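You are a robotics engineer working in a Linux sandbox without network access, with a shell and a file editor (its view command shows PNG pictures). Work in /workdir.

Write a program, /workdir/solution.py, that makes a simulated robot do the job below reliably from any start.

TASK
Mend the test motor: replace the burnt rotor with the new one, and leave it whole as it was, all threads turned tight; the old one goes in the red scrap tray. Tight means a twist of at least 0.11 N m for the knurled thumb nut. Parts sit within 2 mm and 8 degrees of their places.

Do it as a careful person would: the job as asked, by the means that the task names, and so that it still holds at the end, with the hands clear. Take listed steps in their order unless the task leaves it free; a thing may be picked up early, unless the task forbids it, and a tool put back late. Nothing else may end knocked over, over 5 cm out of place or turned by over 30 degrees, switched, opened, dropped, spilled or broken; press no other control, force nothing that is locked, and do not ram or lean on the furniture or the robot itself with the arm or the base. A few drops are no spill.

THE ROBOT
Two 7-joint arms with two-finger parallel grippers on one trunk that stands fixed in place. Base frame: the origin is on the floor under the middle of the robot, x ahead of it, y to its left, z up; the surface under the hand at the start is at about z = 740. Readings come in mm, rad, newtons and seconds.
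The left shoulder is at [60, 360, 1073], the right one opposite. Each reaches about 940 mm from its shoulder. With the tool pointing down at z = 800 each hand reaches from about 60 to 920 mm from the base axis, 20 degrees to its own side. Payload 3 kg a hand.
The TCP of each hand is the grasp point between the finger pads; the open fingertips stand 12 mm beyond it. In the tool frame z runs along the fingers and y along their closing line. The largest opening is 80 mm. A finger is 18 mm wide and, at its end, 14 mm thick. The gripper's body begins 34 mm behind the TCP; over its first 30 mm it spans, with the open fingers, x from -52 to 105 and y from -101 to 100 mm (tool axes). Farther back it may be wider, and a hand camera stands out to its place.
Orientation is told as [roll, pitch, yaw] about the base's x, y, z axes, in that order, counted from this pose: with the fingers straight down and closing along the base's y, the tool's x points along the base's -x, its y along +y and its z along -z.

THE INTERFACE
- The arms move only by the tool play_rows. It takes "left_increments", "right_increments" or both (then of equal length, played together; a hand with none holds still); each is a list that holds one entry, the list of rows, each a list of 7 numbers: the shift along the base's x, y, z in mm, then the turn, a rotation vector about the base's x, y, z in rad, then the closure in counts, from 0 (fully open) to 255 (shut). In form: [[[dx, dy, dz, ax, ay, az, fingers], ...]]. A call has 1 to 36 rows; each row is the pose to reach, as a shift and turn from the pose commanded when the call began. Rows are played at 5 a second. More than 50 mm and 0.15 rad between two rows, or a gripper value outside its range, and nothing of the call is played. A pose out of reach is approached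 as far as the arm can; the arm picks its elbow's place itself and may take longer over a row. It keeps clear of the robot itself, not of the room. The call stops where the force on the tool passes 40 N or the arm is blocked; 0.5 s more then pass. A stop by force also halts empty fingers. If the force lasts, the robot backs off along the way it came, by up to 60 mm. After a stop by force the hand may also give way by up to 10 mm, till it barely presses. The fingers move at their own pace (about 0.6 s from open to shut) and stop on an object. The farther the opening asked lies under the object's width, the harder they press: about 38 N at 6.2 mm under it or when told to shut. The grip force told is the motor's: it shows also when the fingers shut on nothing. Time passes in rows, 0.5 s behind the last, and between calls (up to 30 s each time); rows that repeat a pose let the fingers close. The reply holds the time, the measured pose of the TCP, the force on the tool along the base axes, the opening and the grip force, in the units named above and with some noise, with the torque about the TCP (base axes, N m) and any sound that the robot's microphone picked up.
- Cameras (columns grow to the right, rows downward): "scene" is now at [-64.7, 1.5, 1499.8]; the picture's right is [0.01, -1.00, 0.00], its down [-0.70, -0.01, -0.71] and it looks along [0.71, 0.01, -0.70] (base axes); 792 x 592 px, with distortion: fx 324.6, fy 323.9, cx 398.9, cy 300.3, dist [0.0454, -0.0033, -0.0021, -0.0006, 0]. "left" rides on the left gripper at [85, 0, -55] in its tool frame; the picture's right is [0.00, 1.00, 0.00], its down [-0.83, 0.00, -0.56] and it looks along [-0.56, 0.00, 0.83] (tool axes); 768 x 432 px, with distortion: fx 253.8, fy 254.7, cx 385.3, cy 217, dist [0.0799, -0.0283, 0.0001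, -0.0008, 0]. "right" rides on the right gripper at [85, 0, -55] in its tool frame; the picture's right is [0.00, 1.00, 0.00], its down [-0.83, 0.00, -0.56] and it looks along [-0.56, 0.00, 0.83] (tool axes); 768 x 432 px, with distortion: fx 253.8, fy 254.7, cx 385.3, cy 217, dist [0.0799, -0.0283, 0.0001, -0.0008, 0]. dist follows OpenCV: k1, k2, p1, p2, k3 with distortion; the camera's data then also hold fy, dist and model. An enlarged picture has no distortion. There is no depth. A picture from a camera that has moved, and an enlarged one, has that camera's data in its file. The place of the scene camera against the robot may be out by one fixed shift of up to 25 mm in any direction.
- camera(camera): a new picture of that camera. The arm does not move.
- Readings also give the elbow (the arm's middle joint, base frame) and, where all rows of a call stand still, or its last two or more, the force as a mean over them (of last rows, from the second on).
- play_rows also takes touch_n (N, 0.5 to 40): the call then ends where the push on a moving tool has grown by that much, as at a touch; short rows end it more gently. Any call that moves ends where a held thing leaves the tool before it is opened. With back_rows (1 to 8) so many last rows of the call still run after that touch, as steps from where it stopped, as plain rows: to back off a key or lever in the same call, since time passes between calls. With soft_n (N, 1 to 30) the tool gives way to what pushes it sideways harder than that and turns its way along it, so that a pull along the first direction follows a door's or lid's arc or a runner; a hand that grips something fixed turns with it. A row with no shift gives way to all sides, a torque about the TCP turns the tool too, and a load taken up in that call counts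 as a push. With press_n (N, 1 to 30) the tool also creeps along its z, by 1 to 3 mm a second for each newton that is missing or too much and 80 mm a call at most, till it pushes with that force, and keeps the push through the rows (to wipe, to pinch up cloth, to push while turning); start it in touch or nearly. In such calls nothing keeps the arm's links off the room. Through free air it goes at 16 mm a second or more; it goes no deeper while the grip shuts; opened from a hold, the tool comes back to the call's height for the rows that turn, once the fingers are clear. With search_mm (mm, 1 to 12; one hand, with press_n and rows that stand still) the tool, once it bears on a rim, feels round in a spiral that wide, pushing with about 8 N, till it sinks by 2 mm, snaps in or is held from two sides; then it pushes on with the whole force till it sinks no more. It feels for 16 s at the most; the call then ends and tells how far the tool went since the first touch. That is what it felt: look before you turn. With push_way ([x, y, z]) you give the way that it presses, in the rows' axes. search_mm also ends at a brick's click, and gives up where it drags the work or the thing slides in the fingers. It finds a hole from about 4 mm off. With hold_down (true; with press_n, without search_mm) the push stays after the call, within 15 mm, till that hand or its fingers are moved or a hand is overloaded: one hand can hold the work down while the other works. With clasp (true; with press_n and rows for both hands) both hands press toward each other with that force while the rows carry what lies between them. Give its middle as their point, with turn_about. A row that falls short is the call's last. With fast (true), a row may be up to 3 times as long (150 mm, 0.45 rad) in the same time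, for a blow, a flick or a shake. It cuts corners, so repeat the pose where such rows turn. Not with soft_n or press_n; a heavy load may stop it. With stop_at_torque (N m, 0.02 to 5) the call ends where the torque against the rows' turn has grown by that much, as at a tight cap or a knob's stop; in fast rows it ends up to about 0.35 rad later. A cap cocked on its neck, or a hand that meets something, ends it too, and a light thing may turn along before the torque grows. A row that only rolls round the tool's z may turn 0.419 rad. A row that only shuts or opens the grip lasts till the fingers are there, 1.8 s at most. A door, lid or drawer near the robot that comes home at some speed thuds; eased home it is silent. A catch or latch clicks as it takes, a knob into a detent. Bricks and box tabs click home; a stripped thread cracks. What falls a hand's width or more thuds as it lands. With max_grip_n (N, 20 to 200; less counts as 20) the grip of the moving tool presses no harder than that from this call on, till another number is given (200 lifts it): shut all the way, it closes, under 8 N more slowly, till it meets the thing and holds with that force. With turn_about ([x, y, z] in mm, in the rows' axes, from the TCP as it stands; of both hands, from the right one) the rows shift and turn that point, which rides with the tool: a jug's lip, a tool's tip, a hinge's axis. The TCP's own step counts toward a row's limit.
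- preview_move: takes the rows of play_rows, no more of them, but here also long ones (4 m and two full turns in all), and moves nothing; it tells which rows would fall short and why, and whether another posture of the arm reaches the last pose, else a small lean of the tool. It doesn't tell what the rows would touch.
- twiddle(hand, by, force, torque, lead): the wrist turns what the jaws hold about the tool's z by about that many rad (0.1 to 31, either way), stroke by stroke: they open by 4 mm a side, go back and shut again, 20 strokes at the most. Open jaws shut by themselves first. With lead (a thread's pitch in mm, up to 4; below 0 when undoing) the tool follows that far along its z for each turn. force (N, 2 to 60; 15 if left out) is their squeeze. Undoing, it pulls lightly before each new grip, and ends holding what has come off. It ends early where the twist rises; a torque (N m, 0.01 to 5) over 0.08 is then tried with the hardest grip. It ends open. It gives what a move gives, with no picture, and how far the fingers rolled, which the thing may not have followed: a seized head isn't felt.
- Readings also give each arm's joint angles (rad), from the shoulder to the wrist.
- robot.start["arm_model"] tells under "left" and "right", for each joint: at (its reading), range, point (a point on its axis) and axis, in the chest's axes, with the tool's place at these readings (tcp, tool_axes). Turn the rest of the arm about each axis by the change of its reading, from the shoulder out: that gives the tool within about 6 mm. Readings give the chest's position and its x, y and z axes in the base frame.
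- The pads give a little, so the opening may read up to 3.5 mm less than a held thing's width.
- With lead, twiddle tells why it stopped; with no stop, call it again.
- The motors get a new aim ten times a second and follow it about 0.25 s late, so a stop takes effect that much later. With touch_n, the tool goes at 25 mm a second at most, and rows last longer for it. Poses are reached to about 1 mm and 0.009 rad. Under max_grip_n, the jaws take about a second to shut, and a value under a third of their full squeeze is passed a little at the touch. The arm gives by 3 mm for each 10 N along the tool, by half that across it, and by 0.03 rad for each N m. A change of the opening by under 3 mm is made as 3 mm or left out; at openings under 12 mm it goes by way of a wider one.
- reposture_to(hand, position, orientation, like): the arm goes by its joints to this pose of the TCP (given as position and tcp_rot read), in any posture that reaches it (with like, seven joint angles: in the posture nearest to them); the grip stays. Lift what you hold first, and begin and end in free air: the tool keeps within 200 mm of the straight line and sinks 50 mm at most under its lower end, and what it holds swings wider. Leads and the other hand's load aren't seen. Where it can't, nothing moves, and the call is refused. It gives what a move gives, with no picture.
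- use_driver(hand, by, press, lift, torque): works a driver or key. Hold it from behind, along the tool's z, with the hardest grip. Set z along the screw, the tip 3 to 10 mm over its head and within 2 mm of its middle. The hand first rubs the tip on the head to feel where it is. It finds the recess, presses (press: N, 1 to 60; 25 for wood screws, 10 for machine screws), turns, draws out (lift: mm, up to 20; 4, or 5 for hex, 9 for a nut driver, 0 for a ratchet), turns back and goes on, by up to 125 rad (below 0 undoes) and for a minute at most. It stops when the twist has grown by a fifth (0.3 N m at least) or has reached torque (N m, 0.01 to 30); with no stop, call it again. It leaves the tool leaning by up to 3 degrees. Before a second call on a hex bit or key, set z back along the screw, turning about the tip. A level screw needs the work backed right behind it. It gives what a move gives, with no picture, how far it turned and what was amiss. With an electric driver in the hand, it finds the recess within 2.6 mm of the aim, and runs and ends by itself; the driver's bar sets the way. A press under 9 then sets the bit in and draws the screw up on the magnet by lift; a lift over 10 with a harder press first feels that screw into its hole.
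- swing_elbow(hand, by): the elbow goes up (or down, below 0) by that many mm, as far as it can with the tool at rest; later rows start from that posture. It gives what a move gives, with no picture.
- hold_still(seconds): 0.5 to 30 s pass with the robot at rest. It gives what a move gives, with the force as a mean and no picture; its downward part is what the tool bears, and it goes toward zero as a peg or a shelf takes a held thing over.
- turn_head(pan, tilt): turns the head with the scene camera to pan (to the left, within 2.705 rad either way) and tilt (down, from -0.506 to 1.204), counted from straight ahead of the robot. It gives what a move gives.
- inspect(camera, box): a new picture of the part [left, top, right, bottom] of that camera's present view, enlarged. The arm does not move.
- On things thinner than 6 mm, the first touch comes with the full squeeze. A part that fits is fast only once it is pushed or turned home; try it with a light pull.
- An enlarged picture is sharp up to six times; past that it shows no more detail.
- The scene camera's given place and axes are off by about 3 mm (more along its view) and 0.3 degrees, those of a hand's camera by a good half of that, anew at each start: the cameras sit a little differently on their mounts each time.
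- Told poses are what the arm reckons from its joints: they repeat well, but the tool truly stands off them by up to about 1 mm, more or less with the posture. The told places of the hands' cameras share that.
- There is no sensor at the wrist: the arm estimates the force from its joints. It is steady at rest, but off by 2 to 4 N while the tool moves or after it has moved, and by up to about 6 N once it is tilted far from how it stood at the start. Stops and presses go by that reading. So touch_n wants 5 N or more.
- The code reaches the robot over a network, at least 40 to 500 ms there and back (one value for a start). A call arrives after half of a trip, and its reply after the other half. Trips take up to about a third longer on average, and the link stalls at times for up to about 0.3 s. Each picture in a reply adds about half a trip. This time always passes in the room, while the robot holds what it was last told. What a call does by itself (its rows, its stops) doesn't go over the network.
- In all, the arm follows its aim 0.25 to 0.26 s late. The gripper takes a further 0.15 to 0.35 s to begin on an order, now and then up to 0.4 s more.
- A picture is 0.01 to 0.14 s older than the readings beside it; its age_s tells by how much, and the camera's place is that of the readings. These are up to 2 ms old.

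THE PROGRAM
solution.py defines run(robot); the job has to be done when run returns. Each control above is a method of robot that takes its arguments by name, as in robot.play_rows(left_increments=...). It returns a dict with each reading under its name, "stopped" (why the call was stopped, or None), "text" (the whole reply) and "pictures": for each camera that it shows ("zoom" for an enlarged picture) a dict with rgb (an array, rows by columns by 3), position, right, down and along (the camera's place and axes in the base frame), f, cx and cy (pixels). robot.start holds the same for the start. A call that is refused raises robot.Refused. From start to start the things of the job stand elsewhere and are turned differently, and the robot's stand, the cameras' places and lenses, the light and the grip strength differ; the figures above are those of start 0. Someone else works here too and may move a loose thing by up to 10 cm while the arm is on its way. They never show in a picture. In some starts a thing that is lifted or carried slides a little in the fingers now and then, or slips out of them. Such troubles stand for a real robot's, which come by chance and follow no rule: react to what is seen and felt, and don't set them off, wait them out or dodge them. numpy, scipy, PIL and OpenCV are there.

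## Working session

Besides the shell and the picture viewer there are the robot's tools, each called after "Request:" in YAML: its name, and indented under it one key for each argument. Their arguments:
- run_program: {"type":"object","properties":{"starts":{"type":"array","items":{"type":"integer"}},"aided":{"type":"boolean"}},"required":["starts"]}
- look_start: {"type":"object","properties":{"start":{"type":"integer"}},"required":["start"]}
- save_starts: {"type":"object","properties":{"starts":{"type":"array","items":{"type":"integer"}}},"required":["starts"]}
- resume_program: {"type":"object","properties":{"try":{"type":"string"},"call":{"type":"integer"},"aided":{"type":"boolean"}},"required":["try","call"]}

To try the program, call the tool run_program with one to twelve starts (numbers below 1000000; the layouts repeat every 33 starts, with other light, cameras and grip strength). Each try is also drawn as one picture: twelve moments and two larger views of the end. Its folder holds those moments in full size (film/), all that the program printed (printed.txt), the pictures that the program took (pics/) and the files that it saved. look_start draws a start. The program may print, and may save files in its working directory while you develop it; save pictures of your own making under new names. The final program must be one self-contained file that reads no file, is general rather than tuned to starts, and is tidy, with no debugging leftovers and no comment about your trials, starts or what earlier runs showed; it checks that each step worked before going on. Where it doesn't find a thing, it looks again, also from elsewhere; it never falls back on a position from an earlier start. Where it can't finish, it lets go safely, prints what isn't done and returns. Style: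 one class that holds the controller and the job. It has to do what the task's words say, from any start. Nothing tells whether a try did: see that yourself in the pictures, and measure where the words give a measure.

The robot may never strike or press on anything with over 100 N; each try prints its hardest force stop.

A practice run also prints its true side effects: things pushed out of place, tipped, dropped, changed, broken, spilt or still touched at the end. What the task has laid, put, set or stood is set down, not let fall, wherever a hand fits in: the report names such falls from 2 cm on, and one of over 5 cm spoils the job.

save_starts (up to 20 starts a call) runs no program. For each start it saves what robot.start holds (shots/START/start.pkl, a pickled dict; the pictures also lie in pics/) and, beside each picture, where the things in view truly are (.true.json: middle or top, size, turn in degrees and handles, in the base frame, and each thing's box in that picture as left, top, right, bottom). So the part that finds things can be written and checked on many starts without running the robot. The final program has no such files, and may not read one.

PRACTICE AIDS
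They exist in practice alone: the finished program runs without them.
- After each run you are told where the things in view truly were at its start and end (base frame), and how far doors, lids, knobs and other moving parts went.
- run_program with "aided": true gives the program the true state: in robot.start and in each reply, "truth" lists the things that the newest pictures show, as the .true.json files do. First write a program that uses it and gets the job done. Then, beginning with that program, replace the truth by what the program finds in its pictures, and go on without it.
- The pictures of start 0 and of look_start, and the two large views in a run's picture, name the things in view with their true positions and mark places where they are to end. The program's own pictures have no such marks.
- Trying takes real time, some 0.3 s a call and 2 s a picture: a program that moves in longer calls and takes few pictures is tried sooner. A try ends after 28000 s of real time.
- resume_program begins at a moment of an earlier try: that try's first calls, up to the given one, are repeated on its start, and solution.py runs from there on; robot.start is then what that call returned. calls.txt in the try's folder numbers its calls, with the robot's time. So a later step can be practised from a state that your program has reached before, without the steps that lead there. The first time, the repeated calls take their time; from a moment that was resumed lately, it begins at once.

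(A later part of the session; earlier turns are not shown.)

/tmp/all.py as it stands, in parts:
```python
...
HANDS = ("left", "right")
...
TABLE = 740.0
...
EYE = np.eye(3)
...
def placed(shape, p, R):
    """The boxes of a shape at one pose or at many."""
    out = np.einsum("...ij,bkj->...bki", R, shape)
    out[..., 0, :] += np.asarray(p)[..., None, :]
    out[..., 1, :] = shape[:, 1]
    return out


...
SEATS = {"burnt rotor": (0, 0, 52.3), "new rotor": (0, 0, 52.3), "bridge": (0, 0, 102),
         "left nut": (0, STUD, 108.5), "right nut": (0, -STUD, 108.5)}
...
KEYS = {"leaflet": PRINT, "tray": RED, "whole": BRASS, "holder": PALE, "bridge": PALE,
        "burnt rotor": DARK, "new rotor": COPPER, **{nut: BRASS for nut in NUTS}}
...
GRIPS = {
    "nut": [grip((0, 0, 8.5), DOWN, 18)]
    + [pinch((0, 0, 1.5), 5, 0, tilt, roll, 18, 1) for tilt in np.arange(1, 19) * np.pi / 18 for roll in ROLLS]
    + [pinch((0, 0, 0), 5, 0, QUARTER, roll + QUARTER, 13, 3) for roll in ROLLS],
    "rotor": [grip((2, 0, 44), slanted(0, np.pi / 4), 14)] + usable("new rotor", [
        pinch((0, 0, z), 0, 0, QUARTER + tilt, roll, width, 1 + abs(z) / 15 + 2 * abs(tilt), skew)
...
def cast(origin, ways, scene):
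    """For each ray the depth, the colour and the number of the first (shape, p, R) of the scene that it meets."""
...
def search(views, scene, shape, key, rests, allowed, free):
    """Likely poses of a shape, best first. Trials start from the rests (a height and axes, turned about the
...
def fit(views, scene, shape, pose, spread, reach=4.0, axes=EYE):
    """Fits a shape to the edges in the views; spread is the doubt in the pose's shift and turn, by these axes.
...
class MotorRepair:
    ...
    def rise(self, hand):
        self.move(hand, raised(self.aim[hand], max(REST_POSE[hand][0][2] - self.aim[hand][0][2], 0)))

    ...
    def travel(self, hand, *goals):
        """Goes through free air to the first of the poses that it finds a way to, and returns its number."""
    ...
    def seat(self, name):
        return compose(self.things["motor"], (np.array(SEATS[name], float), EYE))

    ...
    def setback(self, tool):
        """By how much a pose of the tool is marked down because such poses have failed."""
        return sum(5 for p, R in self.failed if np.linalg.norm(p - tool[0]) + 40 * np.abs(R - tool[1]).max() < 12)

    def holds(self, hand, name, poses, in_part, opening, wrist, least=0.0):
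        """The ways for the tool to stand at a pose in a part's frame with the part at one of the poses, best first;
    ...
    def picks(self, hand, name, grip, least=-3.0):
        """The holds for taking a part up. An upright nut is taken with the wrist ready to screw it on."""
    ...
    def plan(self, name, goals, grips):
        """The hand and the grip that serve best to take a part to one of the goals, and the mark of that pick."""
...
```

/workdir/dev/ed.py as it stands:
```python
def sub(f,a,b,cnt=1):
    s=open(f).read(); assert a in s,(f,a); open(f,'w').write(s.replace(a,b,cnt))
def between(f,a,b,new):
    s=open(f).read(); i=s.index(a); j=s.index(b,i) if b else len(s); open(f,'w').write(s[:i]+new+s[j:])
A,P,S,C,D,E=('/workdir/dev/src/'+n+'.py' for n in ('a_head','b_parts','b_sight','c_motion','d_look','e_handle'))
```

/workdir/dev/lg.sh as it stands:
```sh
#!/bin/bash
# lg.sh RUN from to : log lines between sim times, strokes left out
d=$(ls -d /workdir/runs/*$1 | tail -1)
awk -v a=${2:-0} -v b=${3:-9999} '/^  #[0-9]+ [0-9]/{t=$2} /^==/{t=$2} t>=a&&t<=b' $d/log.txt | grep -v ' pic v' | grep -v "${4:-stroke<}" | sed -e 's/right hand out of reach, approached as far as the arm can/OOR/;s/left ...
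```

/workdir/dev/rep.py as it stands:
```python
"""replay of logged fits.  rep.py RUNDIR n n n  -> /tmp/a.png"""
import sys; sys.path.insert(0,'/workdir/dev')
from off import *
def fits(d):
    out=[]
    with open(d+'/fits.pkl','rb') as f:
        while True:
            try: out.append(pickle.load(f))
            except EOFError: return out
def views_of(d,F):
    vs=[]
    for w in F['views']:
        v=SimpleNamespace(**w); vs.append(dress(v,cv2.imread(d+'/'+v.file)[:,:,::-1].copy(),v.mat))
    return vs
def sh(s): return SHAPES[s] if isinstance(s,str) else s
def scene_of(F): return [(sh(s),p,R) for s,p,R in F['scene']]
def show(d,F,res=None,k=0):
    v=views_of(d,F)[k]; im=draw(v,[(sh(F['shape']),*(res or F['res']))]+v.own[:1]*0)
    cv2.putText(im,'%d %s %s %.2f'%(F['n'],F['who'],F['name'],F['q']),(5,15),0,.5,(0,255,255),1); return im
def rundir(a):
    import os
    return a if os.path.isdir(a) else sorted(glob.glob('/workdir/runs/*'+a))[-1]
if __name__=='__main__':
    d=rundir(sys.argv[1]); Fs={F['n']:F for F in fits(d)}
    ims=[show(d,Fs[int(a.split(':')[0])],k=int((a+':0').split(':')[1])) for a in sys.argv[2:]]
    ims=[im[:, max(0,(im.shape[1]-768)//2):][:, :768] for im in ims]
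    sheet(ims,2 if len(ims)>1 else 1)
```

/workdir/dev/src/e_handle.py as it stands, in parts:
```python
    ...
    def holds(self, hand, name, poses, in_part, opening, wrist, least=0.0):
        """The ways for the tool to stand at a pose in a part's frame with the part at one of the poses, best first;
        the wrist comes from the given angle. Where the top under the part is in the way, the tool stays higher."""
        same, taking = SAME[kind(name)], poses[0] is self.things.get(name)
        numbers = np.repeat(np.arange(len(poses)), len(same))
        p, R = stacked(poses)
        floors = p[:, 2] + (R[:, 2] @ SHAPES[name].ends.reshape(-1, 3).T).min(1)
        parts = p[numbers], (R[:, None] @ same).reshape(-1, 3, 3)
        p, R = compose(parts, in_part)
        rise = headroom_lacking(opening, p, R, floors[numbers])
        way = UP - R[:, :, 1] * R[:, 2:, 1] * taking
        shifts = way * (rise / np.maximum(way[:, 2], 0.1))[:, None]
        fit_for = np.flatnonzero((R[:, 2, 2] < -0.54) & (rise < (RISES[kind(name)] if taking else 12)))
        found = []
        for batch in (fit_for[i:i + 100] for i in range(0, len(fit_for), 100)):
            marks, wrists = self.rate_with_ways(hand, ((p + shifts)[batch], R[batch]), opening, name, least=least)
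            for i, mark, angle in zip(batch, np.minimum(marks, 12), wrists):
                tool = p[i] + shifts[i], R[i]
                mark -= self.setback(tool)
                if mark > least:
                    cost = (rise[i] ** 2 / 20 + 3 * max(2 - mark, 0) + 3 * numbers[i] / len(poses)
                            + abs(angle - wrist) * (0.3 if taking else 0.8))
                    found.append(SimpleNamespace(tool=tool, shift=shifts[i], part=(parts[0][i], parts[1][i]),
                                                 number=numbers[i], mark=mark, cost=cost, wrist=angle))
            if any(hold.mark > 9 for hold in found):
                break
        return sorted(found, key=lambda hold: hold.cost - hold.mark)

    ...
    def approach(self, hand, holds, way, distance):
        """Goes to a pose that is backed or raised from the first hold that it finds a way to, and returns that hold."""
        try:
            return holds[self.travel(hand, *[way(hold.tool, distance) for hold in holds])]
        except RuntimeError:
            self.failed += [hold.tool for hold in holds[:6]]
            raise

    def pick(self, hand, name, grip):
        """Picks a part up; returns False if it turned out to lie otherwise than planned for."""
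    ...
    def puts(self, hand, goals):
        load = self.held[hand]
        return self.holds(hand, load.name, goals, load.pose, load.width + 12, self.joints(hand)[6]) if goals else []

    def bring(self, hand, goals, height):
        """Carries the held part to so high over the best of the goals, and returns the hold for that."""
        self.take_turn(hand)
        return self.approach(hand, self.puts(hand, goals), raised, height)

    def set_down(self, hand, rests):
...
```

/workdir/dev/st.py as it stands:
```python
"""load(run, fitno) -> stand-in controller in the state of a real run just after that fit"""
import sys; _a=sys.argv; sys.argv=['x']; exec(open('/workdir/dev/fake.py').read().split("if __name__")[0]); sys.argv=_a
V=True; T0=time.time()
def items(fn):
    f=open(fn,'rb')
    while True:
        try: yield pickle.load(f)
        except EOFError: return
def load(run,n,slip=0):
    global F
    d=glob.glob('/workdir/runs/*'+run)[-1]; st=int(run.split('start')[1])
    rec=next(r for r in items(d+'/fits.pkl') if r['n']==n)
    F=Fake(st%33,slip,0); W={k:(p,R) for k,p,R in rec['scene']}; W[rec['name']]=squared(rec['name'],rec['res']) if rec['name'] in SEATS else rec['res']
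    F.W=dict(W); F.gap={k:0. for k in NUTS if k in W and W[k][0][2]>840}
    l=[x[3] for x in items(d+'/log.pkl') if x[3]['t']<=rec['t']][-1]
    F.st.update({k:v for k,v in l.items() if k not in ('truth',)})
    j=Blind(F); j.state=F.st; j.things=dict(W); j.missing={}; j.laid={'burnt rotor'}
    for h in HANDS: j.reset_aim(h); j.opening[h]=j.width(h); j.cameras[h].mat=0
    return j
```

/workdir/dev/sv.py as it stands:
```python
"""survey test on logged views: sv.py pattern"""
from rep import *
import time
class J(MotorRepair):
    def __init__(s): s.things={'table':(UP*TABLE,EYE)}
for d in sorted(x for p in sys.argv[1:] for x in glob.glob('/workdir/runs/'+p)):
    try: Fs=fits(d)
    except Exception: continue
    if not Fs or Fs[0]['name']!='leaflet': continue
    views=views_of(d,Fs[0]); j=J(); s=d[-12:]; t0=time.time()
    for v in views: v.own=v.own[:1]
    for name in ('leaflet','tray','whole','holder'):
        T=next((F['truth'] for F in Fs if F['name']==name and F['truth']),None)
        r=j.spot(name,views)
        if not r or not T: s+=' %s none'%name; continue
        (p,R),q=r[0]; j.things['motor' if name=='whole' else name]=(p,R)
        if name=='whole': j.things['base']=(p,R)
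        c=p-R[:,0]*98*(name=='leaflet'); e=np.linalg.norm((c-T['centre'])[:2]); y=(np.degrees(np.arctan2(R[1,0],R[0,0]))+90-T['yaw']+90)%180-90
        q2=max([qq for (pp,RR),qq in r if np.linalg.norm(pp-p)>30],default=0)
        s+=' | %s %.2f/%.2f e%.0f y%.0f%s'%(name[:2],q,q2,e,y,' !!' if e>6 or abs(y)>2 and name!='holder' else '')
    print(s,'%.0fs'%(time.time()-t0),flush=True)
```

```bash
cd /workdir/dev; export OMP_NUM_THREADS=1; cat /tmp/o1 | wc -l; pkill -f sv.py; python - <<'E'
from ed import *
between(D,'''        if name not in SEATS:
            found = [fit(''','''        rests = [(TABLE + top''','''        def in_sight(pose):
            middles = placed(shape.boxes, *pose)[:, 0]
            return max((cast(view.place, middles - view.place, scene)[0] > 1).mean() for view in views)

        if name not in SEATS:
            found = []
            for pose in search(views, scene, shape, KEYS[name], [(TABLE, EYE)], allowed, 0):
                for reach in np.clip(shape.radius / np.array([5, 8, 12]), 4, 50):
                    pose, quality = fit(views, scene, shape, pose, (reach, reach, 0.5, 0.003, 0.003, 0.2), reach)
                found.append((pose, quality * in_sight(pose)))
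            return sorted(found, key=lambda result: -result[1])
''')
E
(python sv.py '02[678]*' > /tmp/o1 2>&1 &); python sv.py '03[13]*' '01[569]*' > /tmp/o2 2>&1; sleep 10; cat /tmp/o1 /tmp/o2 | cut -c1-130 | awk '/!!/||$4+0<0.7'; cat /tmp/o1 /tmp/o2 | wc -l; head -5 /tmp/o2
```

```text
10
34
031_start100 | le 1.00/0.00 e2 y-0 | tr 0.70/0.00 e1 y0 | wh 0.70/0.00 e2 y0 | ho 0.85/0.00 e1 y1 4s
031_start101 | le 0.96/0.00 e2 y-0 | tr 0.66/0.00 e1 y0 | wh 0.69/0.00 e1 y0 | ho 0.72/0.00 e2 y-0 4s
031_start102 | le 0.99/0.00 e1 y-0 | tr 0.72/0.00 e1 y0 | wh 0.74/0.00 e0 y-0 | ho 0.78/0.00 e1 y-0 5s
031_start103 | le 1.00/0.10 e2 y-0 | tr 0.72/0.00 e2 y0 | wh 0.72/0.00 e2 y0 | ho 0.95/0.00 e2 y-0 5s
031_start104 | le 0.84/0.00 e1 y-0 | tr 0.74/0.00 e1 y0 | wh 0.78/0.00 e1 y-0 | ho 0.95/0.00 e2 y0 4s
```

```bash
cd /workdir/dev; export OMP_NUM_THREADS=1; sed -i 's/^import time$/import time,os\n_r=np.random.default_rng; np.random.default_rng=lambda s=0:_r(int(os.environ.get("SEED",0)))/' sv.py; (SEED=1 python sv.py '02[678]*' '03[13]*' > /tmp/o1 2>&1 &); SEED=2 python sv.py '02[678]*' '03[13]*' > /tmp/o2 2>&1; sleep 10; cat /tmp/o1 /tmp/o2 | cut -c1-130 | awk '/!!/||$4+0<0.7'; cat /tmp/o1 /tmp/o2 | wc -l; cat /tmp/o1 /tmp/o2 | tr '|' '\n' | grep -E '^ (le|tr|wh|ho) ' | tr '/' ' ' | awk '{if(!($1 in m)||$2<m[$1])m[$1]=$2; if($3>x[$1])x[$1]=$3}END{for(k in m)print k,m[k],x[k]}'; W=220 ./lg.sh 033_start122 285 520 | grep -v 'spot ' | grep -v 'travel<\|lookout' | head -70
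```

```text
68
le 0.75 0.43
wh 0.60 
ho 0.62 
tr 0.62 
 #124 286.0 feel<set_down r 5 [691.2,188.5,787.3] [-0.468,0.201,-2.99] F [1.3,1.2,1.4] w 13.0 41.9 0.344 -2.857 
 #125 287.1 jaws<release r 1 [690.9,188.6,785.8] [-0.461,0.19,-2.988] F [1.5,1.0,-0.4] w 26.0 0.0 0.339 -2.85 
 #126 288.6 release<set_down r 4 [686.0,165.3,830.7] [-0.463,0.194,-2.992] F [1.5,0.4,-0.4] w 26.0 0.0 0.367 -2.859 
 fit110 look burnt rotor q 0.16 at [723.5 212.3 757.1] z [-0.87 -0.5 -0. ] moved [-0.1 3.8 0.1] [ 0. -0. 0.] ERR [ 3.2 -7.8 -0.9] tilt 90
!! TROUBLE the burnt rotor is not where it was
== 305.9 scrap burnt rotor cpu 24
== 305.9 install new rotor cpu 24
 pick right new rotor cost 1.0 [0. 0. 0.] [-1. 0. -0.]
 fit152 look new rotor q 0.71 at [ 647.9 -130.5 754.1] z [-0.97 -0.23 -0. ] moved [-0.8 0.1 0. ] [ 0. -0. 0.] ERR [-1. 0.1 0.1] tilt 90
 #141 320.7 pick<pick r 1 [649.4,-135.0,787.6] [-0.131,0.002,-2.906] F [2.4,0.8,0.2] w 40.0 0.1 -0.091 -3.292 
 #142 322.7 feel<pick r 7 [648.3,-130.9,757.4] [-0.131,0.002,-2.904] F [2.5,0.4,0.3] w 40.0 0.0 -0.068 -3.297 
 #143 323.9 jaws<shut r 1 [648.3,-131.1,757.4] [-0.131,0.002,-2.904] F [2.1,-0.1,0.4] w 27.6 42.6 -0.068 -3.297 
 #144 325.3 pick<pick r 4 [648.1,-131.0,788.1] [-0.131,0.002,-2.904] F [1.8,0.9,-1.3] w 27.6 42.0 -0.103 -3.295 
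 fit153 see_load new rotor q 0.65 at [ 690.2 -329.7 785.4] z [-0.87 -0.49 0. ] moved [0.5 0.4 0.8] [-0. 0. -0.] ERR [-0.1 0.3 0.4] tilt 90
 #147 329.5 set_down<take r 2 [689.3,-329.7,769.6] [0.131,0.002,-2.621] F [1.6,-0.3,-1.2] w 27.6 42.6 -0.054 -3.433 
 #148 331.1 feel<set_down r 5 [689.1,-329.7,757.4] [0.129,0.002,-2.613] F [-0.4,1.7,3.1] w 27.6 41.8 -0.009 -3.398 
 #149 332.5 jaws<release r 1 [689.1,-329.8,757.3] [0.131,0.0,-2.613] F [1.1,0.5,0.8] w 39.7 0.1 -0.01 -3.396 
 #150 333.9 release<set_down r 4 [686.1,-324.3,804.8] [0.131,0.002,-2.613] F [0.9,0.1,0.6] w 39.7 0.1 0.012 -3.398 
 fit154 look new rotor q 0.59 at [ 689.3 -330.6 754.2] z [-0.87 -0.5 -0.01] moved [-0.7 -0.6 0. ] [ 0. -0.01 -0. ] ERR [-0.9 0.4 0.1] tilt 90
 pick right new rotor cost 0.0 [ 2. 0. 44.] [-0.71 0. -0.71]
 fit155 look new rotor q 0.69 at [ 690.1 -330.5 754. ] z [-0.87 -0.5 -0.02] moved [ 0.8 0.1 -0.2] [ 0. -0.01 -0. ] ERR [-0.2 0.5 -0.1] tilt 90
 #156 347.4 pick<pick r 1 [634.5,-366.4,780.1] [-0.188,0.796,-2.756] F [3.7,2.5,0.7] w 25.7 0.1 -0.014 0.717 
 #157 349.4 feel<pick r 7 [652.5,-352.7,759.7] [-0.19,0.796,-2.758] F [2.6,2.4,0.0] w 25.7 0.1 -0.005 0.705 
 #158 350.6 jaws<shut r 1 [652.4,-352.8,759.8] [-0.19,0.794,-2.757] F [2.4,2.6,-0.1] w 12.7 42.0 -0.005 0.707 
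 #159 352.0 pick<pick r 4 [652.3,-353.0,789.3] [-0.188,0.794,-2.757] F [2.7,1.2,-1.4] w 12.7 41.5 0.002 0.768 
!! TROUBLE the new rotor has slipped from the fingers
 #161 354.4 jaws<tidy_up r 1 [652.7,-353.6,867.0] [-0.19,0.794,-2.757] F [3.6,1.4,0.8] w 30.1 0.1 0.016 0.974 
== 369.1 install new rotor cpu 30
 pick right new rotor cost 0.0 [ 2. 0. 44.] [-0.71 0. -0.71]
 fit193 look new rotor q 0.65 at [ 647.6 -339. 753.9] z [-0.8 -0.6 -0.02] moved [-0.3 0.1 -0.2] [ 0.01 -0.01 0.01] ERR [-0.2 0.3 -0.2] tilt 90
 #172 407.9 pick<pick r 1 [593.2,-375.4,781.0] [0.19,0.794,-2.36] F [2.4,1.4,0.8] w 26.0 0.2 0.349 0.059 
 #173 409.9 feel<pick r 7 [612.5,-365.1,760.0] [0.19,0.792,-2.36] F [3.2,1.5,-0.5] w 26.0 0.0 0.328 0.026 
 #174 411.1 jaws<shut r 1 [612.5,-365.1,760.1] [0.19,0.792,-2.36] F [2.9,1.4,-0.4] w 13.0 42.1 0.328 0.026 
 #175 412.4 pick<pick r 4 [612.2,-364.5,790.0] [0.188,0.79,-2.362] F [2.6,1.8,-1.6] w 13.0 42.4 0.36 0.101 
 fit194 see_load new rotor q 0.74 at [ 689.7 -330.2 786.6] z [-0.5 -0.87 0. ] moved [-0.3 -0.5 0.2] [-0. 0. -0.] ERR [-0.4 0.5 -0.4] tilt 89
 #179 416.6 set_down<take r 2 [666.7,-367.1,774.8] [0.366,0.754,-1.838] F [3.2,2.5,-0.4] w 13.0 41.8 0.124 0.253 
 #180 418.2 feel<set_down r 5 [667.6,-366.6,761.7] [0.366,0.754,-1.836] F [3.4,1.8,-0.5] w 13.0 42.8 0.122 0.227 
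 #181 419.4 jaws<release r 1 [667.6,-366.6,761.8] [0.366,0.754,-1.836] F [3.3,1.7,0.6] w 26.0 0.1 0.122 0.227 
 #182 420.8 release<set_down r 4 [641.9,-392.4,796.4] [0.366,0.754,-1.836] F [2.9,1.4,-0.8] w 26.0 0.1 0.103 0.258 
 fit195 look new rotor q 0.63 at [ 689.7 -329.4 754. ] z [-0.5 -0.87 -0.02] moved [-0.3 0.6 -0.1] [ 0.01 -0.01 -0. ] ERR [-0.4 0.3 -0.1] tilt 90
 pick right new rotor cost 0.0 [ 2. 0. 44.] [-0.71 0. -0.71]
 fit196 look new rotor q 0.63 at [ 689.6 -329.2 753.8] z [-0.5 -0.86 -0.02] moved [-0. 0.2 -0.2] [ 0. -0. -0.] ERR [-0.5 0.5 -0.3] tilt 90
 #186 453.3 pick<pick r 1 [653.2,-383.6,780.0] [0.188,0.793,-1.962] F [2.4,2.5,0.6] w 26.0 0.0 0.096 0.471 
 #187 455.0 feel<pick r 6 [666.9,-366.7,759.4] [0.189,0.794,-1.962] F [2.3,1.9,1.3] w 26.0 0.1 0.113 0.457 
 #188 456.2 jaws<shut r 1 [666.8,-366.9,759.3] [0.188,0.792,-1.962] F [2.2,1.6,0.9] w 12.7 41.7 0.113 0.457 
 #189 457.6 pick<pick r 4 [666.9,-367.0,789.8] [0.187,0.791,-1.962] F [3.5,1.5,-0.4] w 12.7 42.5 0.108 0.517 
 fit197 see_load new rotor q 0.65 at [ 659.1 -360.4 782.7] z [-0.5 -0.86 0.07] moved [-0.3 -0.4 -1.5] [-0.06 0.03 0. ] ERR [-1. 0.3 0.2] tilt 85
 #192 460.5 set_down<take r 2 [637.6,-397.8,772.0] [0.007,0.852,-2.089] F [2.7,1.7,-0.3] w 12.7 41.8 0.072 0.592 
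 #193 462.2 feel<set_down r 5 [638.7,-398.3,759.5] [-0.005,0.856,-2.098] F [2.8,2.6,2.9] w 12.7 41.9 0.072 0.583 
 #194 463.4 jaws<release r 1 [638.2,-397.6,758.2] [-0.005,0.855,-2.096] F [3.1,1.7,-0.2] w 25.7 0.1 0.073 0.579 
 #195 464.8 release<set_down r 4 [618.8,-430.5,791.1] [-0.003,0.856,-2.1] F [3.5,1.1,-0.2] w 25.7 0.1 0.035 0.606 
 fit198 look new rotor q 0.56 at [ 658.4 -358.8 754. ] z [-0.49 -0.87 -0.01] moved [-1.6 1.2 -0.1] [ 0.01 -0.01 0.01] ERR [-0.5 0.9 -0.1] tilt 90
 pick right new rotor cost 0.0 [ 2. 0. 44.] [-0.71 0. -0.71]
 fit199 look new rotor q 0.65 at [ 658.6 -358.6 753.8] z [-0.49 -0.87 -0.02] moved [ 0.1 0.2 -0.2] [ 0.01 -0.01 -0. ] ERR [-0.4 1.1 -0.3] tilt 90
 #199 497.3 pick<pick r 1 [629.5,-416.9,780.3] [-0.19,0.794,-2.218] F [2.8,1.7,0.6] w 25.7 0.1 0.016 0.82 
 #200 499.1 feel<pick r 6 [637.5,-398.0,759.2] [-0.189,0.794,-2.218] F [2.7,1.8,0.8] w 25.7 0.1 0.04 0.803 
 #201 500.3 jaws<shut r 1 [637.5,-398.0,759.1] [-0.189,0.794,-2.218] F [2.7,1.8,0.8] w 12.7 42.1 0.04 0.803 
 #202 501.7 pick<pick r 4 [637.7,-397.3,790.1] [-0.189,0.792,-2.216] F [3.0,2.2,-0.4] w 12.7 42.2 0.031 0.852 
!! TROUBLE the new rotor has slipped from the fingers
 #204 504.8 jaws<tidy_up r 1 [653.0,-353.7,793.2] [-0.365,0.75,-2.875] F [2.6,2.6,0.5] w 30.1 0.0 0.143 0.976 
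== 516.4 install new rotor cpu 252
 pick right new rotor cost 0.0 [ 2. 0. 44.] [-0.71 0. -0.71]
```

```bash
cd /workdir/dev; export OMP_NUM_THREADS=1; cat > t15.py <<'E'
exec(open('st.py').read())
j=load('033_start122',193); n='new rotor'; print({k:v[0] for k,v in j.things.items()})
g=GRIPS['rotor'][0]
for h in HANDS:
    pk=j.picks(h,n,g); print(h,[(round(p.mark,1),round(p.cost,1),round(p.wrist,1)) for p in pk[:3]])
    pt=j.holds(h,n,[j.seat(n)],g.shut,g.width+12,0); print('  put',[(round(p.mark,1),round(p.cost,1),round(p.wrist,1)) for p in pt[:3]])
print(j.plan(n,[j.seat(n)],[g]).mark)
E
python t15.py; W=200 ./lg.sh 033_start122 352 408 | grep -v 'spot ' | head -20;  grep -c . /workdir/runs/033_start122/log.txt; grep "left the tool\|TROUBLE" /workdir/runs/033_start122/log.txt | cut -c1-150 | sed 's/  */ /g'
```

```text
{'table': array([  0.,   0., 740.]), 'leaflet': array([579.3, -29.4, 740.1]), 'tray': array([718.5, 205.5, 739.9]), 'base': array([720.1, -20.3, 740. ]), 'motor': array([719.2, -20.4, 739.9]), 'holder': array([ 719.5, -200.1,  740.1]), 'left nut': array([ 809.7, -150. ,  746.4]), 'right nut': array([ 810. , -209.7,  746.4]), 'bridge': array([ 810.1, -300.1,  771.4]), 'burnt rotor': array([720.2, 220. , 758.5]), 'new rotor': array([ 647.6, -339. ,  753.9])}
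left []
  put [(np.float64(2.7), np.float64(1.6), np.float64(-1.9)), (np.float64(2.7), np.float64(1.6), np.float64(-2.0)), (np.float64(2.7), np.float64(1.6), np.float64(-2.0))]
right [(np.float64(10.3), np.float64(1.1), np.float64(0.2)), (np.float64(9.3), np.float64(0.2), np.float64(0.4)), (np.float64(10.3), np.float64(1.2), np.float64(0.7))]
  put [(np.float64(2.7), np.float64(1.6), np.float64(-2.0)), (np.float64(2.7), np.float64(1.6), np.float64(-2.0)), (np.float64(2.7), np.float64(1.6), np.float64(-2.0))]
10.31297695995742
 #159 352.0 pick<pick r 4 [652.3,-353.0,789.3] [-0.188,0.794,-2.757] F [2.7,1.2,-1.4] w 12.7 41.5 0.002 0.768 
 #160 353.2 travel<approach r 21 [652.4,-353.4,867.7] [-0.188,0.794,-2.757] F [3.5,1.8,0.7] w 0.0 32.7 0.016 0.972 ['stopped in row 4 (right hand): the held thing left the tool; the commanded pose is 
!! TROUBLE the new rotor has slipped from the fingers
 #161 354.4 jaws<tidy_up r 1 [652.7,-353.6,867.0] [-0.19,0.794,-2.757] F [3.6,1.4,0.8] w 30.1 0.1 0.016 0.974 
 #162 358.3 travel<lookout r 16 [726.6,-394.7,939.9] [0.0,0.349,-1.051] F [1.7,0.0,-0.2] w 30.1 0.1 -0.182 0.747 
 #164 363.3 travel<lookout r 21 [691.9,-173.5,940.2] [-0.037,0.676,1.436] F [1.4,-0.7,0.3] w 30.1 0.0 0.051 -0.785 
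 #165 364.3 travel<lookout r 2 [690.1,-162.8,939.9] [0.002,0.698,1.569] F [2.2,1.0,0.5] w 30.1 0.0 0.061 -0.855 
 #167 369.1 travel<lookout r 10 [647.2,-339.2,854.6] [0.0,0.002,1.044] F [1.2,0.3,0.7] w 30.1 0.1 0.126 -0.946 
== 369.1 install new rotor cpu 30
 pick right new rotor cost 0.0 [ 2. 0. 44.] [-0.71 0. -0.71]
 #169 404.4 travel<approach r 21 [599.9,-370.3,811.5] [0.551,0.449,-1.25] F [2.1,1.9,0.4] w 26.0 0.1 0.332 -0.086 
 #170 406.8 travel<approach r 9 [580.7,-382.3,794.6] [0.187,0.782,-2.365] F [2.7,2.5,0.9] w 26.0 0.0 0.363 0.096 
 fit193 look new rotor q 0.65 at [ 647.6 -339. 753.9] z [-0.8 -0.6 -0.02] moved [-0.3 0.1 -0.2] [ 0.01 -0.01 0.01] ERR [-0.2 0.3 -0.2] tilt 90
 #172 407.9 pick<pick r 1 [593.2,-375.4,781.0] [0.19,0.794,-2.36] F [2.4,1.4,0.8] w 26.0 0.2 0.349 0.059 
1168
 #104 247.7 pick<pick r 12 [719.6, -22.3, 883.4] [-0.004, -0.782, 1.572] F [3.1, 1.7, 0.9] w 0.0 32.7 q2 0.353 q6 -1.855 ['stopped in row 5 (right ha
!! TROUBLE the burnt rotor has slipped from the fingers
!! TROUBLE the burnt rotor is not where it was
 #160 353.2 travel<approach r 21 [652.4, -353.4, 867.7] [-0.188, 0.794, -2.757] F [3.5, 1.8, 0.7] w 0.0 32.7 q2 0.016 q6 0.972 ['stopped in row 4 (ri
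!! TROUBLE the new rotor has slipped from the fingers
 #203 503.6 travel<approach r 6 [653.0, -353.6, 793.2] [-0.367, 0.751, -2.876] F [2.6, 2.6, 0.5] w 0.0 33.0 q2 0.145 q6 0.976 ['stopped in row 6 (rig
!! TROUBLE the new rotor has slipped from the fingers
 #297 830.8 set_down<take r 2 [630.0, -374.0, 773.1] [0.007, 0.796, -1.562] F [2.2, 1.6, 1.3] w 0.0 32.2 q2 0.01 q6 0.611 ['stopped in row 2 (right h
!! TROUBLE the new rotor has slipped from the fingers
 #324 929.4 pick<pick r 4 [577.2, -367.2, 789.1] [-0.189, 0.805, -2.238] F [3.0, 1.9, -0.5] w 0.0 32.7 q2 0.201 q6 0.726 ['stopped in row 4 (right ha
!! TROUBLE the new rotor has slipped from the fingers
 #365 1072.3 travel<approach r 6 [652.4, -382.5, 789.8] [-0.194, 0.775, -2.754] F [3.0, 2.0, -0.4] w 0.0 32.8 q2 0.175 q6 0.791 ['stopped in row 6 (r
!! TROUBLE the new rotor has slipped from the fingers
!! TROUBLE the new rotor can't be taken in hand
 #509 1575.3 travel<approach r 4 [691.8, -404.1, 793.0] [-0.363, 0.756, -1.829] F [3.1, 2.3, 0.2] w 0.0 32.4 q2 0.106 q6 1.073 ['stopped in row 4 (ri
!! TROUBLE the new rotor has slipped from the fingers
!! TROUBLE the new rotor can't be taken in hand
```

```bash
cd /workdir/dev; python - <<'E'
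from ed import *
sub(E,'''        try:
            return holds[self.travel(hand, *[way(hold.tool, distance) for hold in holds])]
        except RuntimeError:
            self.failed += [hold.tool for hold in holds[:6]]
            raise
''','''        load = self.held[hand]
        try:
            return holds[self.travel(hand, *[way(hold.tool, distance) for hold in holds])]
        except RuntimeError:
            if self.held[hand] is load:
                self.failed += [hold.tool for hold in holds[:6]]
            raise
''')
sub(E,'''                mark -= self.setback(tool)
                if mark > least:
                    cost = (rise[i] ** 2 / 20 + 3 * max(2 - mark, 0) + 3 * numbers[i] / len(poses)
''','''                setback = self.setback(tool)
                mark -= setback * taking
                if mark > least:
                    cost = (rise[i] ** 2 / 20 + 3 * max(2 - mark, 0) + 3 * numbers[i] / len(poses) + setback * (not taking)
''')
E
W=200 ./lg.sh 033_start114 215 430 | grep -v 'spot ' | grep 'bridge\|pick\|TROUB\|==' | grep -v '#' | head -40; grep 'spot bridge' /workdir/runs/033_start114/log.txt | sort -k6 | tail -3 | cut -c1-200
```

```text
== 239.2 clear_away bridge cpu 11
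 pick right bridge cost 0.6 [-0. -1.53 -0.3 ] [ 0. 0.38 -0.92]
 fit63 look bridge q 0.95 at [769.2 31.3 841.4] z [-0. -0. 1.] moved [ 0. 0.2 -0.2] [ 0. -0. 0.01] ERR [-0.8 0.3 -0.1] tilt 0
 fit64 see_load bridge q 0.66 at [ 779.9 -269.8 802.2] z [0. 0.01 1. ] moved [-0.2 -0.2 -0.1] [-0.02 0. 0. ] ERR [-0.1 -0. -0.3] tilt 0
 fit65 look bridge q 0.83 at [ 780.4 -269.4 771.7] z [0.01 0. 1. ] moved [ 0.4 0.6 -0.3] [-0.01 0.01 -0. ] ERR [-0.7 0.6 0.2] tilt 0
== 266.1 scrap burnt rotor cpu 13
 pick left burnt rotor cost 0.0 [ 2. 0. 44.] [-0.71 0. -0.71]
== 300.1 install new rotor cpu 15
 pick left new rotor cost 5.9 [ 0. 0. 50.] [-1. -0. -0.]
 pick left new rotor cost 0.0 [ 2. 0. 44.] [-0.71 0. -0.71]
== 364.3 install bridge cpu 18
 pick right bridge cost 0.6 [-0. -1.53 -0.3 ] [ 0. 0.38 -0.92]
 fit81 look bridge q 0.83 at [ 780.7 -269.5 771.5] z [0.01 0.01 1. ] moved [ 0.3 -0.1 -0.2] [-0.01 0.01 0. ] ERR [-0.4 0.4 0. ] tilt 0
 fit82 see_load bridge q 0.74 at [770.3 26.9 887.9] z [0. 0. 1.] moved [-0.1 -0.5 0.3] [-0.01 0. 0. ] ERR [-0.7 0.9 0.4] tilt 0
 fit84 see_load bridge q 0.77 at [770.8 25.7 862.6] z [ 0. -0. 1.] moved [-0.1 -0. 0. ] [0. 0. 0.] ERR [-0.3 0.8 0.1] tilt 0
 fit87 look bridge q 0.08 at [770.3 26.2 838.7] z [-0. 0. 1.] moved [-0. 0.1 -3.2] [-0. -0. 0.] ERR [-138.6 104.2 73.2] tilt 83
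!! TROUBLE the bridge is not where it was
== 424.4 install bridge cpu 28
!! TROUBLE the bridge lies where no hand can take it
  fit96 spot bridge q 0.27 at [908.2 -72.1 752.4] z [ 0.45 -0.89  0.07] moved [-1.5 -0.5 -1. ] [ 0.02 -0.03  0.02] ERR [-7.3 18.8  0.4] tilt 83
  fit93 spot bridge q 0.31 at [908.2 -72.8 753. ] z [ 0.45 -0.88  0.14] moved [ 0.1 -0.1 -0. ] [ 0.  0. -0.] ERR [-7.4 18.  -0. ] tilt 83
  fit97 spot bridge q 0.31 at [908.3 -72.7 753. ] z [ 0.45 -0.88  0.14] moved [ 0.1 -0.6 -0. ] [0.   0.   0.01] ERR [-7.3 18.1 -0. ] tilt 83
```

View /workdir/runs/033_start114/film.png

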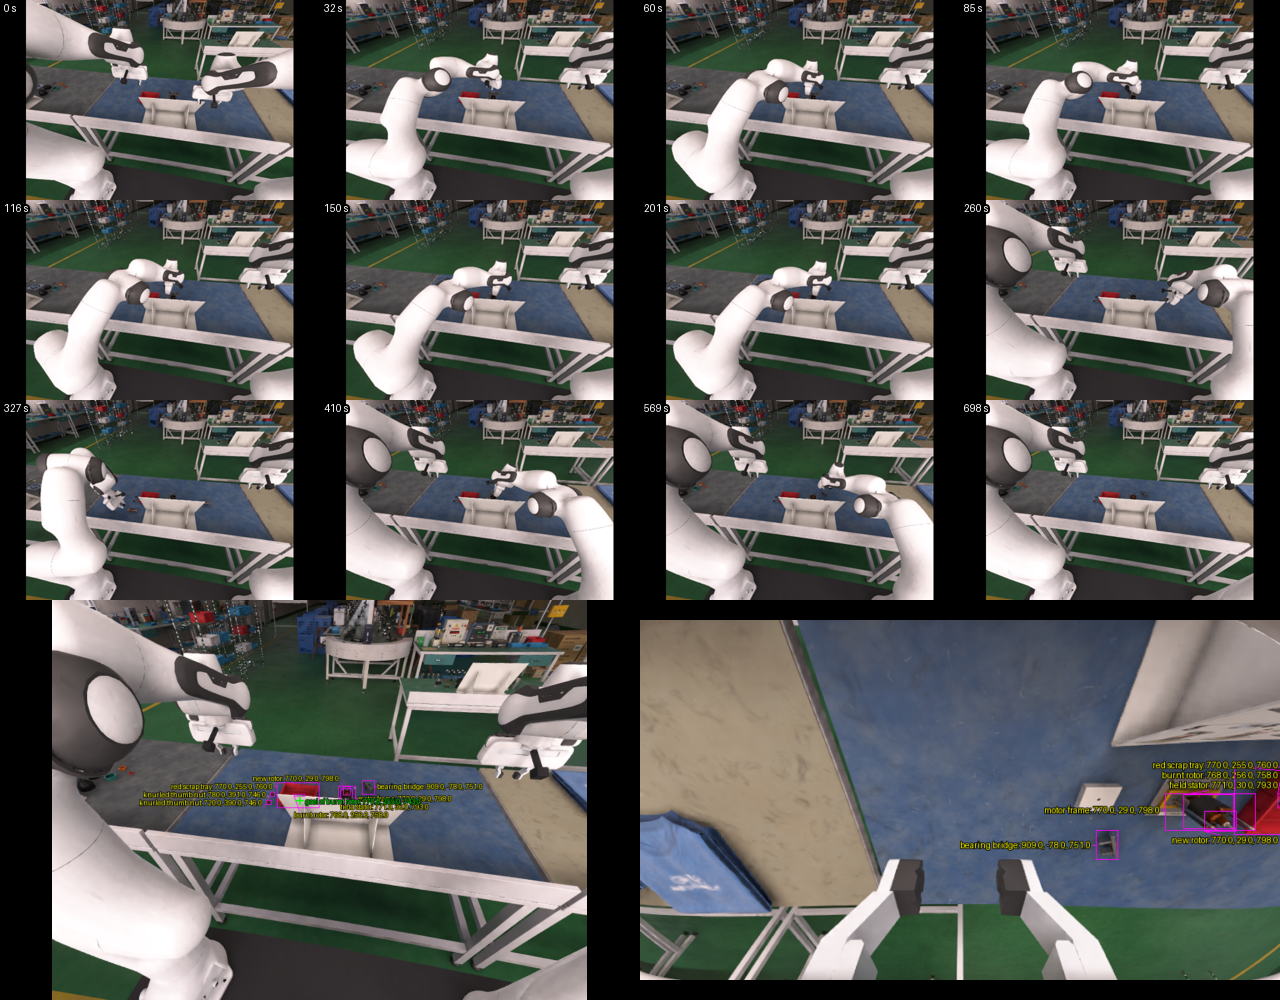

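```bash
cd /workdir/dev; export OMP_NUM_THREADS=1; W=220 ./lg.sh 033_start114 340 414 | grep -v 'spot ' | cut -c1-210| head -50; python rep.py 033_start114 83 85 86 87
```

```text
 #138 340.9 travel<approach l 11 [768.7,34.1,951.3] [0.002,-0.785,-1.444] F [3.4,0.6,-0.4] w 12.8 48.0 0.339 -1.651 
 #139 341.8 line_up<install l 1 [768.7,34.3,951.4] [0.002,-0.785,-1.442] F [3.4,0.7,-0.3] w 12.8 47.8 0.339 -1.651 
 fit75 see_load new rotor q 0.82 at [769.4 27.8 907.8] z [ 0. -0. 1.] moved [-0.2 0.3 0. ] [-0. 0. -0.] ERR [-0.6 -1.2 0.9] tilt 1
 fit76 see_motor motor q 0.62 at [769. 28.3 739.9] z [-0. -0. 1.] moved [-0.5 -0.4 -0.1] [ 0. -0. -0.] ERR [-1. -1.7 -0.1] tilt 0
 #141 344.0 line_up<install l 5 [768.4,33.7,898.1] [0.002,-0.787,-1.44] F [2.6,0.5,-0.2] w 12.8 48.1 0.354 -1.714 
 fit77 see_load new rotor q 0.81 at [768.9 27.3 854.5] z [0. 0. 1.] moved [-0.1 0.2 0. ] [-0. 0. -0.] ERR [-0.1 -1.7 0.6] tilt 1
 fit78 see_motor motor q 0.59 at [769.2 28. 740. ] z [-0. -0. 1.] moved [ 0.2 -0.4 -0. ] [ 0. -0. 0.] ERR [-0.8 -2. -0. ] tilt 0
 #143 345.3 line_up<install l 1 [768.3,33.5,898.4] [0.002,-0.785,-1.442] F [2.6,0.5,-0.4] w 12.8 48.3 0.354 -1.714 
 #144 348.8 feel<install l 20 [769.4,33.2,869.5] [0.002,-0.785,-1.442] F [4.0,1.7,-2.0] w 12.8 48.0 0.363 -1.742 ["stopped in row 14 (left hand): the force on the tool changed by as much as was asked; the comma
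 #145 351.5 press<install l 10 [769.3,33.3,869.2] [0.007,-0.787,-1.444] F [3.0,2.8,6.7] w 12.8 47.6 0.365 -1.747 
 #146 361.5 press<install l 3 [769.0,35.8,836.7] [0.031,-0.73,-1.449] F [3.2,0.5,0.2] w 13.0 47.9 0.34 -1.733 ['the left tool went since the first touch: [-0.4,1.8,-32.5]','stopped in row 3 (left hand): it sank
 #147 362.8 jaws<release l 1 [769.0,35.8,836.6] [0.031,-0.73,-1.449] F [3.4,0.3,-0.3] w 25.9 0.2 0.34 -1.733 
 #148 364.3 release<install l 4 [763.6,68.5,873.6] [0.031,-0.731,-1.447] F [2.4,-1.1,-0.4] w 25.9 0.1 0.351 -1.751 
 fit79 see_motor motor q 0.56 at [770.5 27.3 740.1] z [-0. -0. 1.] moved [ 1.3 -0.7 0.1] [ 0. -0. 0.] ERR [ 0.5 -2.7 0.1] tilt 0
 fit80 look new rotor q 0.72 at [770.4 27.3 792.7] z [-0.01 0. 1. ] moved [-0.1 0. 0.3] [-0. -0.01 0. ] ERR [ 0.3 -2.7 0.8] tilt 0
== 364.3 install bridge cpu 18
 pick right bridge cost 0.6 [-0. -1.53 -0.3 ] [ 0. 0.38 -0.92]
 #150 365.9 travel<take_turn l swing_elbow [763.6,68.7,873.2] [0.032,-0.73,-1.449] F [2.4,-0.9,-0.1] w 25.9 0.1 0.351 -1.751 ['OOR: row 1']
 #151 369.7 travel<take_turn l 15 [599.6,440.8,1079.8] [0.004,-0.002,0.0] F [-0.1,-0.2,-0.8] w 25.9 0.1 -0.159 -0.143 
 #152 373.4 travel<approach r 14 [780.3,-289.8,818.1] [0.0,0.394,-1.576] F [0.1,-1.0,-1.0] w 35.6 0.0 -0.005 1.262 
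 fit81 look bridge q 0.83 at [ 780.7 -269.5 771.5] z [0.01 0.01 1. ] moved [ 0.3 -0.1 -0.2] [-0.01 0.01 0. ] ERR [-0.4 0.4 0. ] tilt 0
 #154 374.7 pick<pick r 1 [780.6,-282.6,799.5] [0.002,0.394,-1.574] F [-0.6,0.8,0.6] w 35.6 0.1 0.0 1.258 
 #155 376.8 feel<pick r 7 [780.3,-270.5,771.1] [0.0,0.394,-1.574] F [0.0,0.1,-1.7] w 35.6 0.1 0.009 1.258 
 #156 378.1 jaws<shut r 1 [780.4,-270.6,771.3] [0.0,0.394,-1.574] F [-0.1,0.3,-2.0] w 23.6 48.0 0.009 1.258 
 #157 379.6 pick<pick r 4 [780.5,-270.3,801.3] [0.002,0.394,-1.574] F [-0.1,-0.2,-2.3] w 23.6 48.2 0.002 1.276 
 #158 383.9 travel<approach r 17 [770.0,25.9,886.3] [0.0,0.394,-1.574] F [-0.8,0.7,0.0] w 23.6 48.7 0.017 1.784 
 #159 384.9 line_up<install r 1 [770.0,25.8,887.0] [0.0,0.395,-1.565] F [-1.0,0.2,0.0] w 23.6 48.1 0.019 1.777 
 fit82 see_load bridge q 0.74 at [770.3 26.9 887.9] z [0. 0. 1.] moved [-0.1 -0.5 0.3] [-0.01 0. 0. ] ERR [-0.7 0.9 0.4] tilt 0
 fit83 see_motor motor q 0.59 at [770.3 25.5 740. ] z [ 0. -0. 1.] moved [-0.2 -1.8 0. ] [0. 0. 0.] ERR [ 0.3 -4.5 0. ] tilt 0
 #161 386.6 line_up<install r 3 [770.8,24.8,861.8] [0.002,0.395,-1.574] F [-0.3,1.1,1.1] w 23.6 47.8 0.023 1.768 
 fit84 see_load bridge q 0.77 at [770.8 25.7 862.6] z [ 0. -0. 1.] moved [-0.1 -0. 0. ] [0. 0. 0.] ERR [-0.3 0.8 0.1] tilt 0
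 fit85 see_motor motor q 0.55 at [769.9 25.1 740. ] z [0. 0. 1.] moved [-0.4 -0.4 -0. ] [-0. 0. 0.] ERR [-0.1 -4.9 -0. ] tilt 0
 #163 388.0 line_up<install r 1 [770.8,24.7,861.6] [0.002,0.395,-1.574] F [-0.3,1.1,0.8] w 23.6 47.7 0.023 1.768 
 #164 390.0 feel<install r 6 [770.8,24.0,854.7] [0.009,0.394,-1.572] F [0.2,0.5,0.6] w 23.6 48.3 0.023 1.761 ["stopped in row 6 (right hand): the force on the tool changed by as much as was asked; the commanded
 #165 392.8 press<install r 10 [770.5,24.2,854.6] [0.002,0.396,-1.575] F [-1.4,-0.1,7.1] w 23.6 48.0 0.024 1.765 
 #166 409.6 press<install r 3 [771.9,26.9,854.9] [0.003,0.396,-1.566] F [-4.4,2.2,7.4] w 23.6 48.0 0.026 1.763 ['the right tool went since the first touch: [1.0,2.8,0.1]']
 #167 411.4 jaws<release r 1 [771.7,26.9,854.8] [0.0,0.396,-1.567] F [-2.8,2.5,-0.3] w 35.6 0.0 0.026 1.765 
 #168 412.9 release<install r 4 [771.2,6.3,894.8] [0.0,0.396,-1.569] F [0.2,0.9,-1.0] w 35.6 0.1 0.023 1.749 
 fit86 see_motor motor q 0.31 at [770.4 26.1 739.9] z [0. 0. 1.] moved [ 0.5 1. -0.1] [-0. 0. -0.] ERR [ 0.4 -2.9 -0.1] tilt 0
 fit87 look bridge q 0.08 at [770.3 26.2 838.7] z [-0. 0. 1.] moved [-0. 0.1 -3.2] [-0. -0. 0.] ERR [-138.6 104.2 73.2] tilt 83
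!! TROUBLE the bridge is not where it was
```

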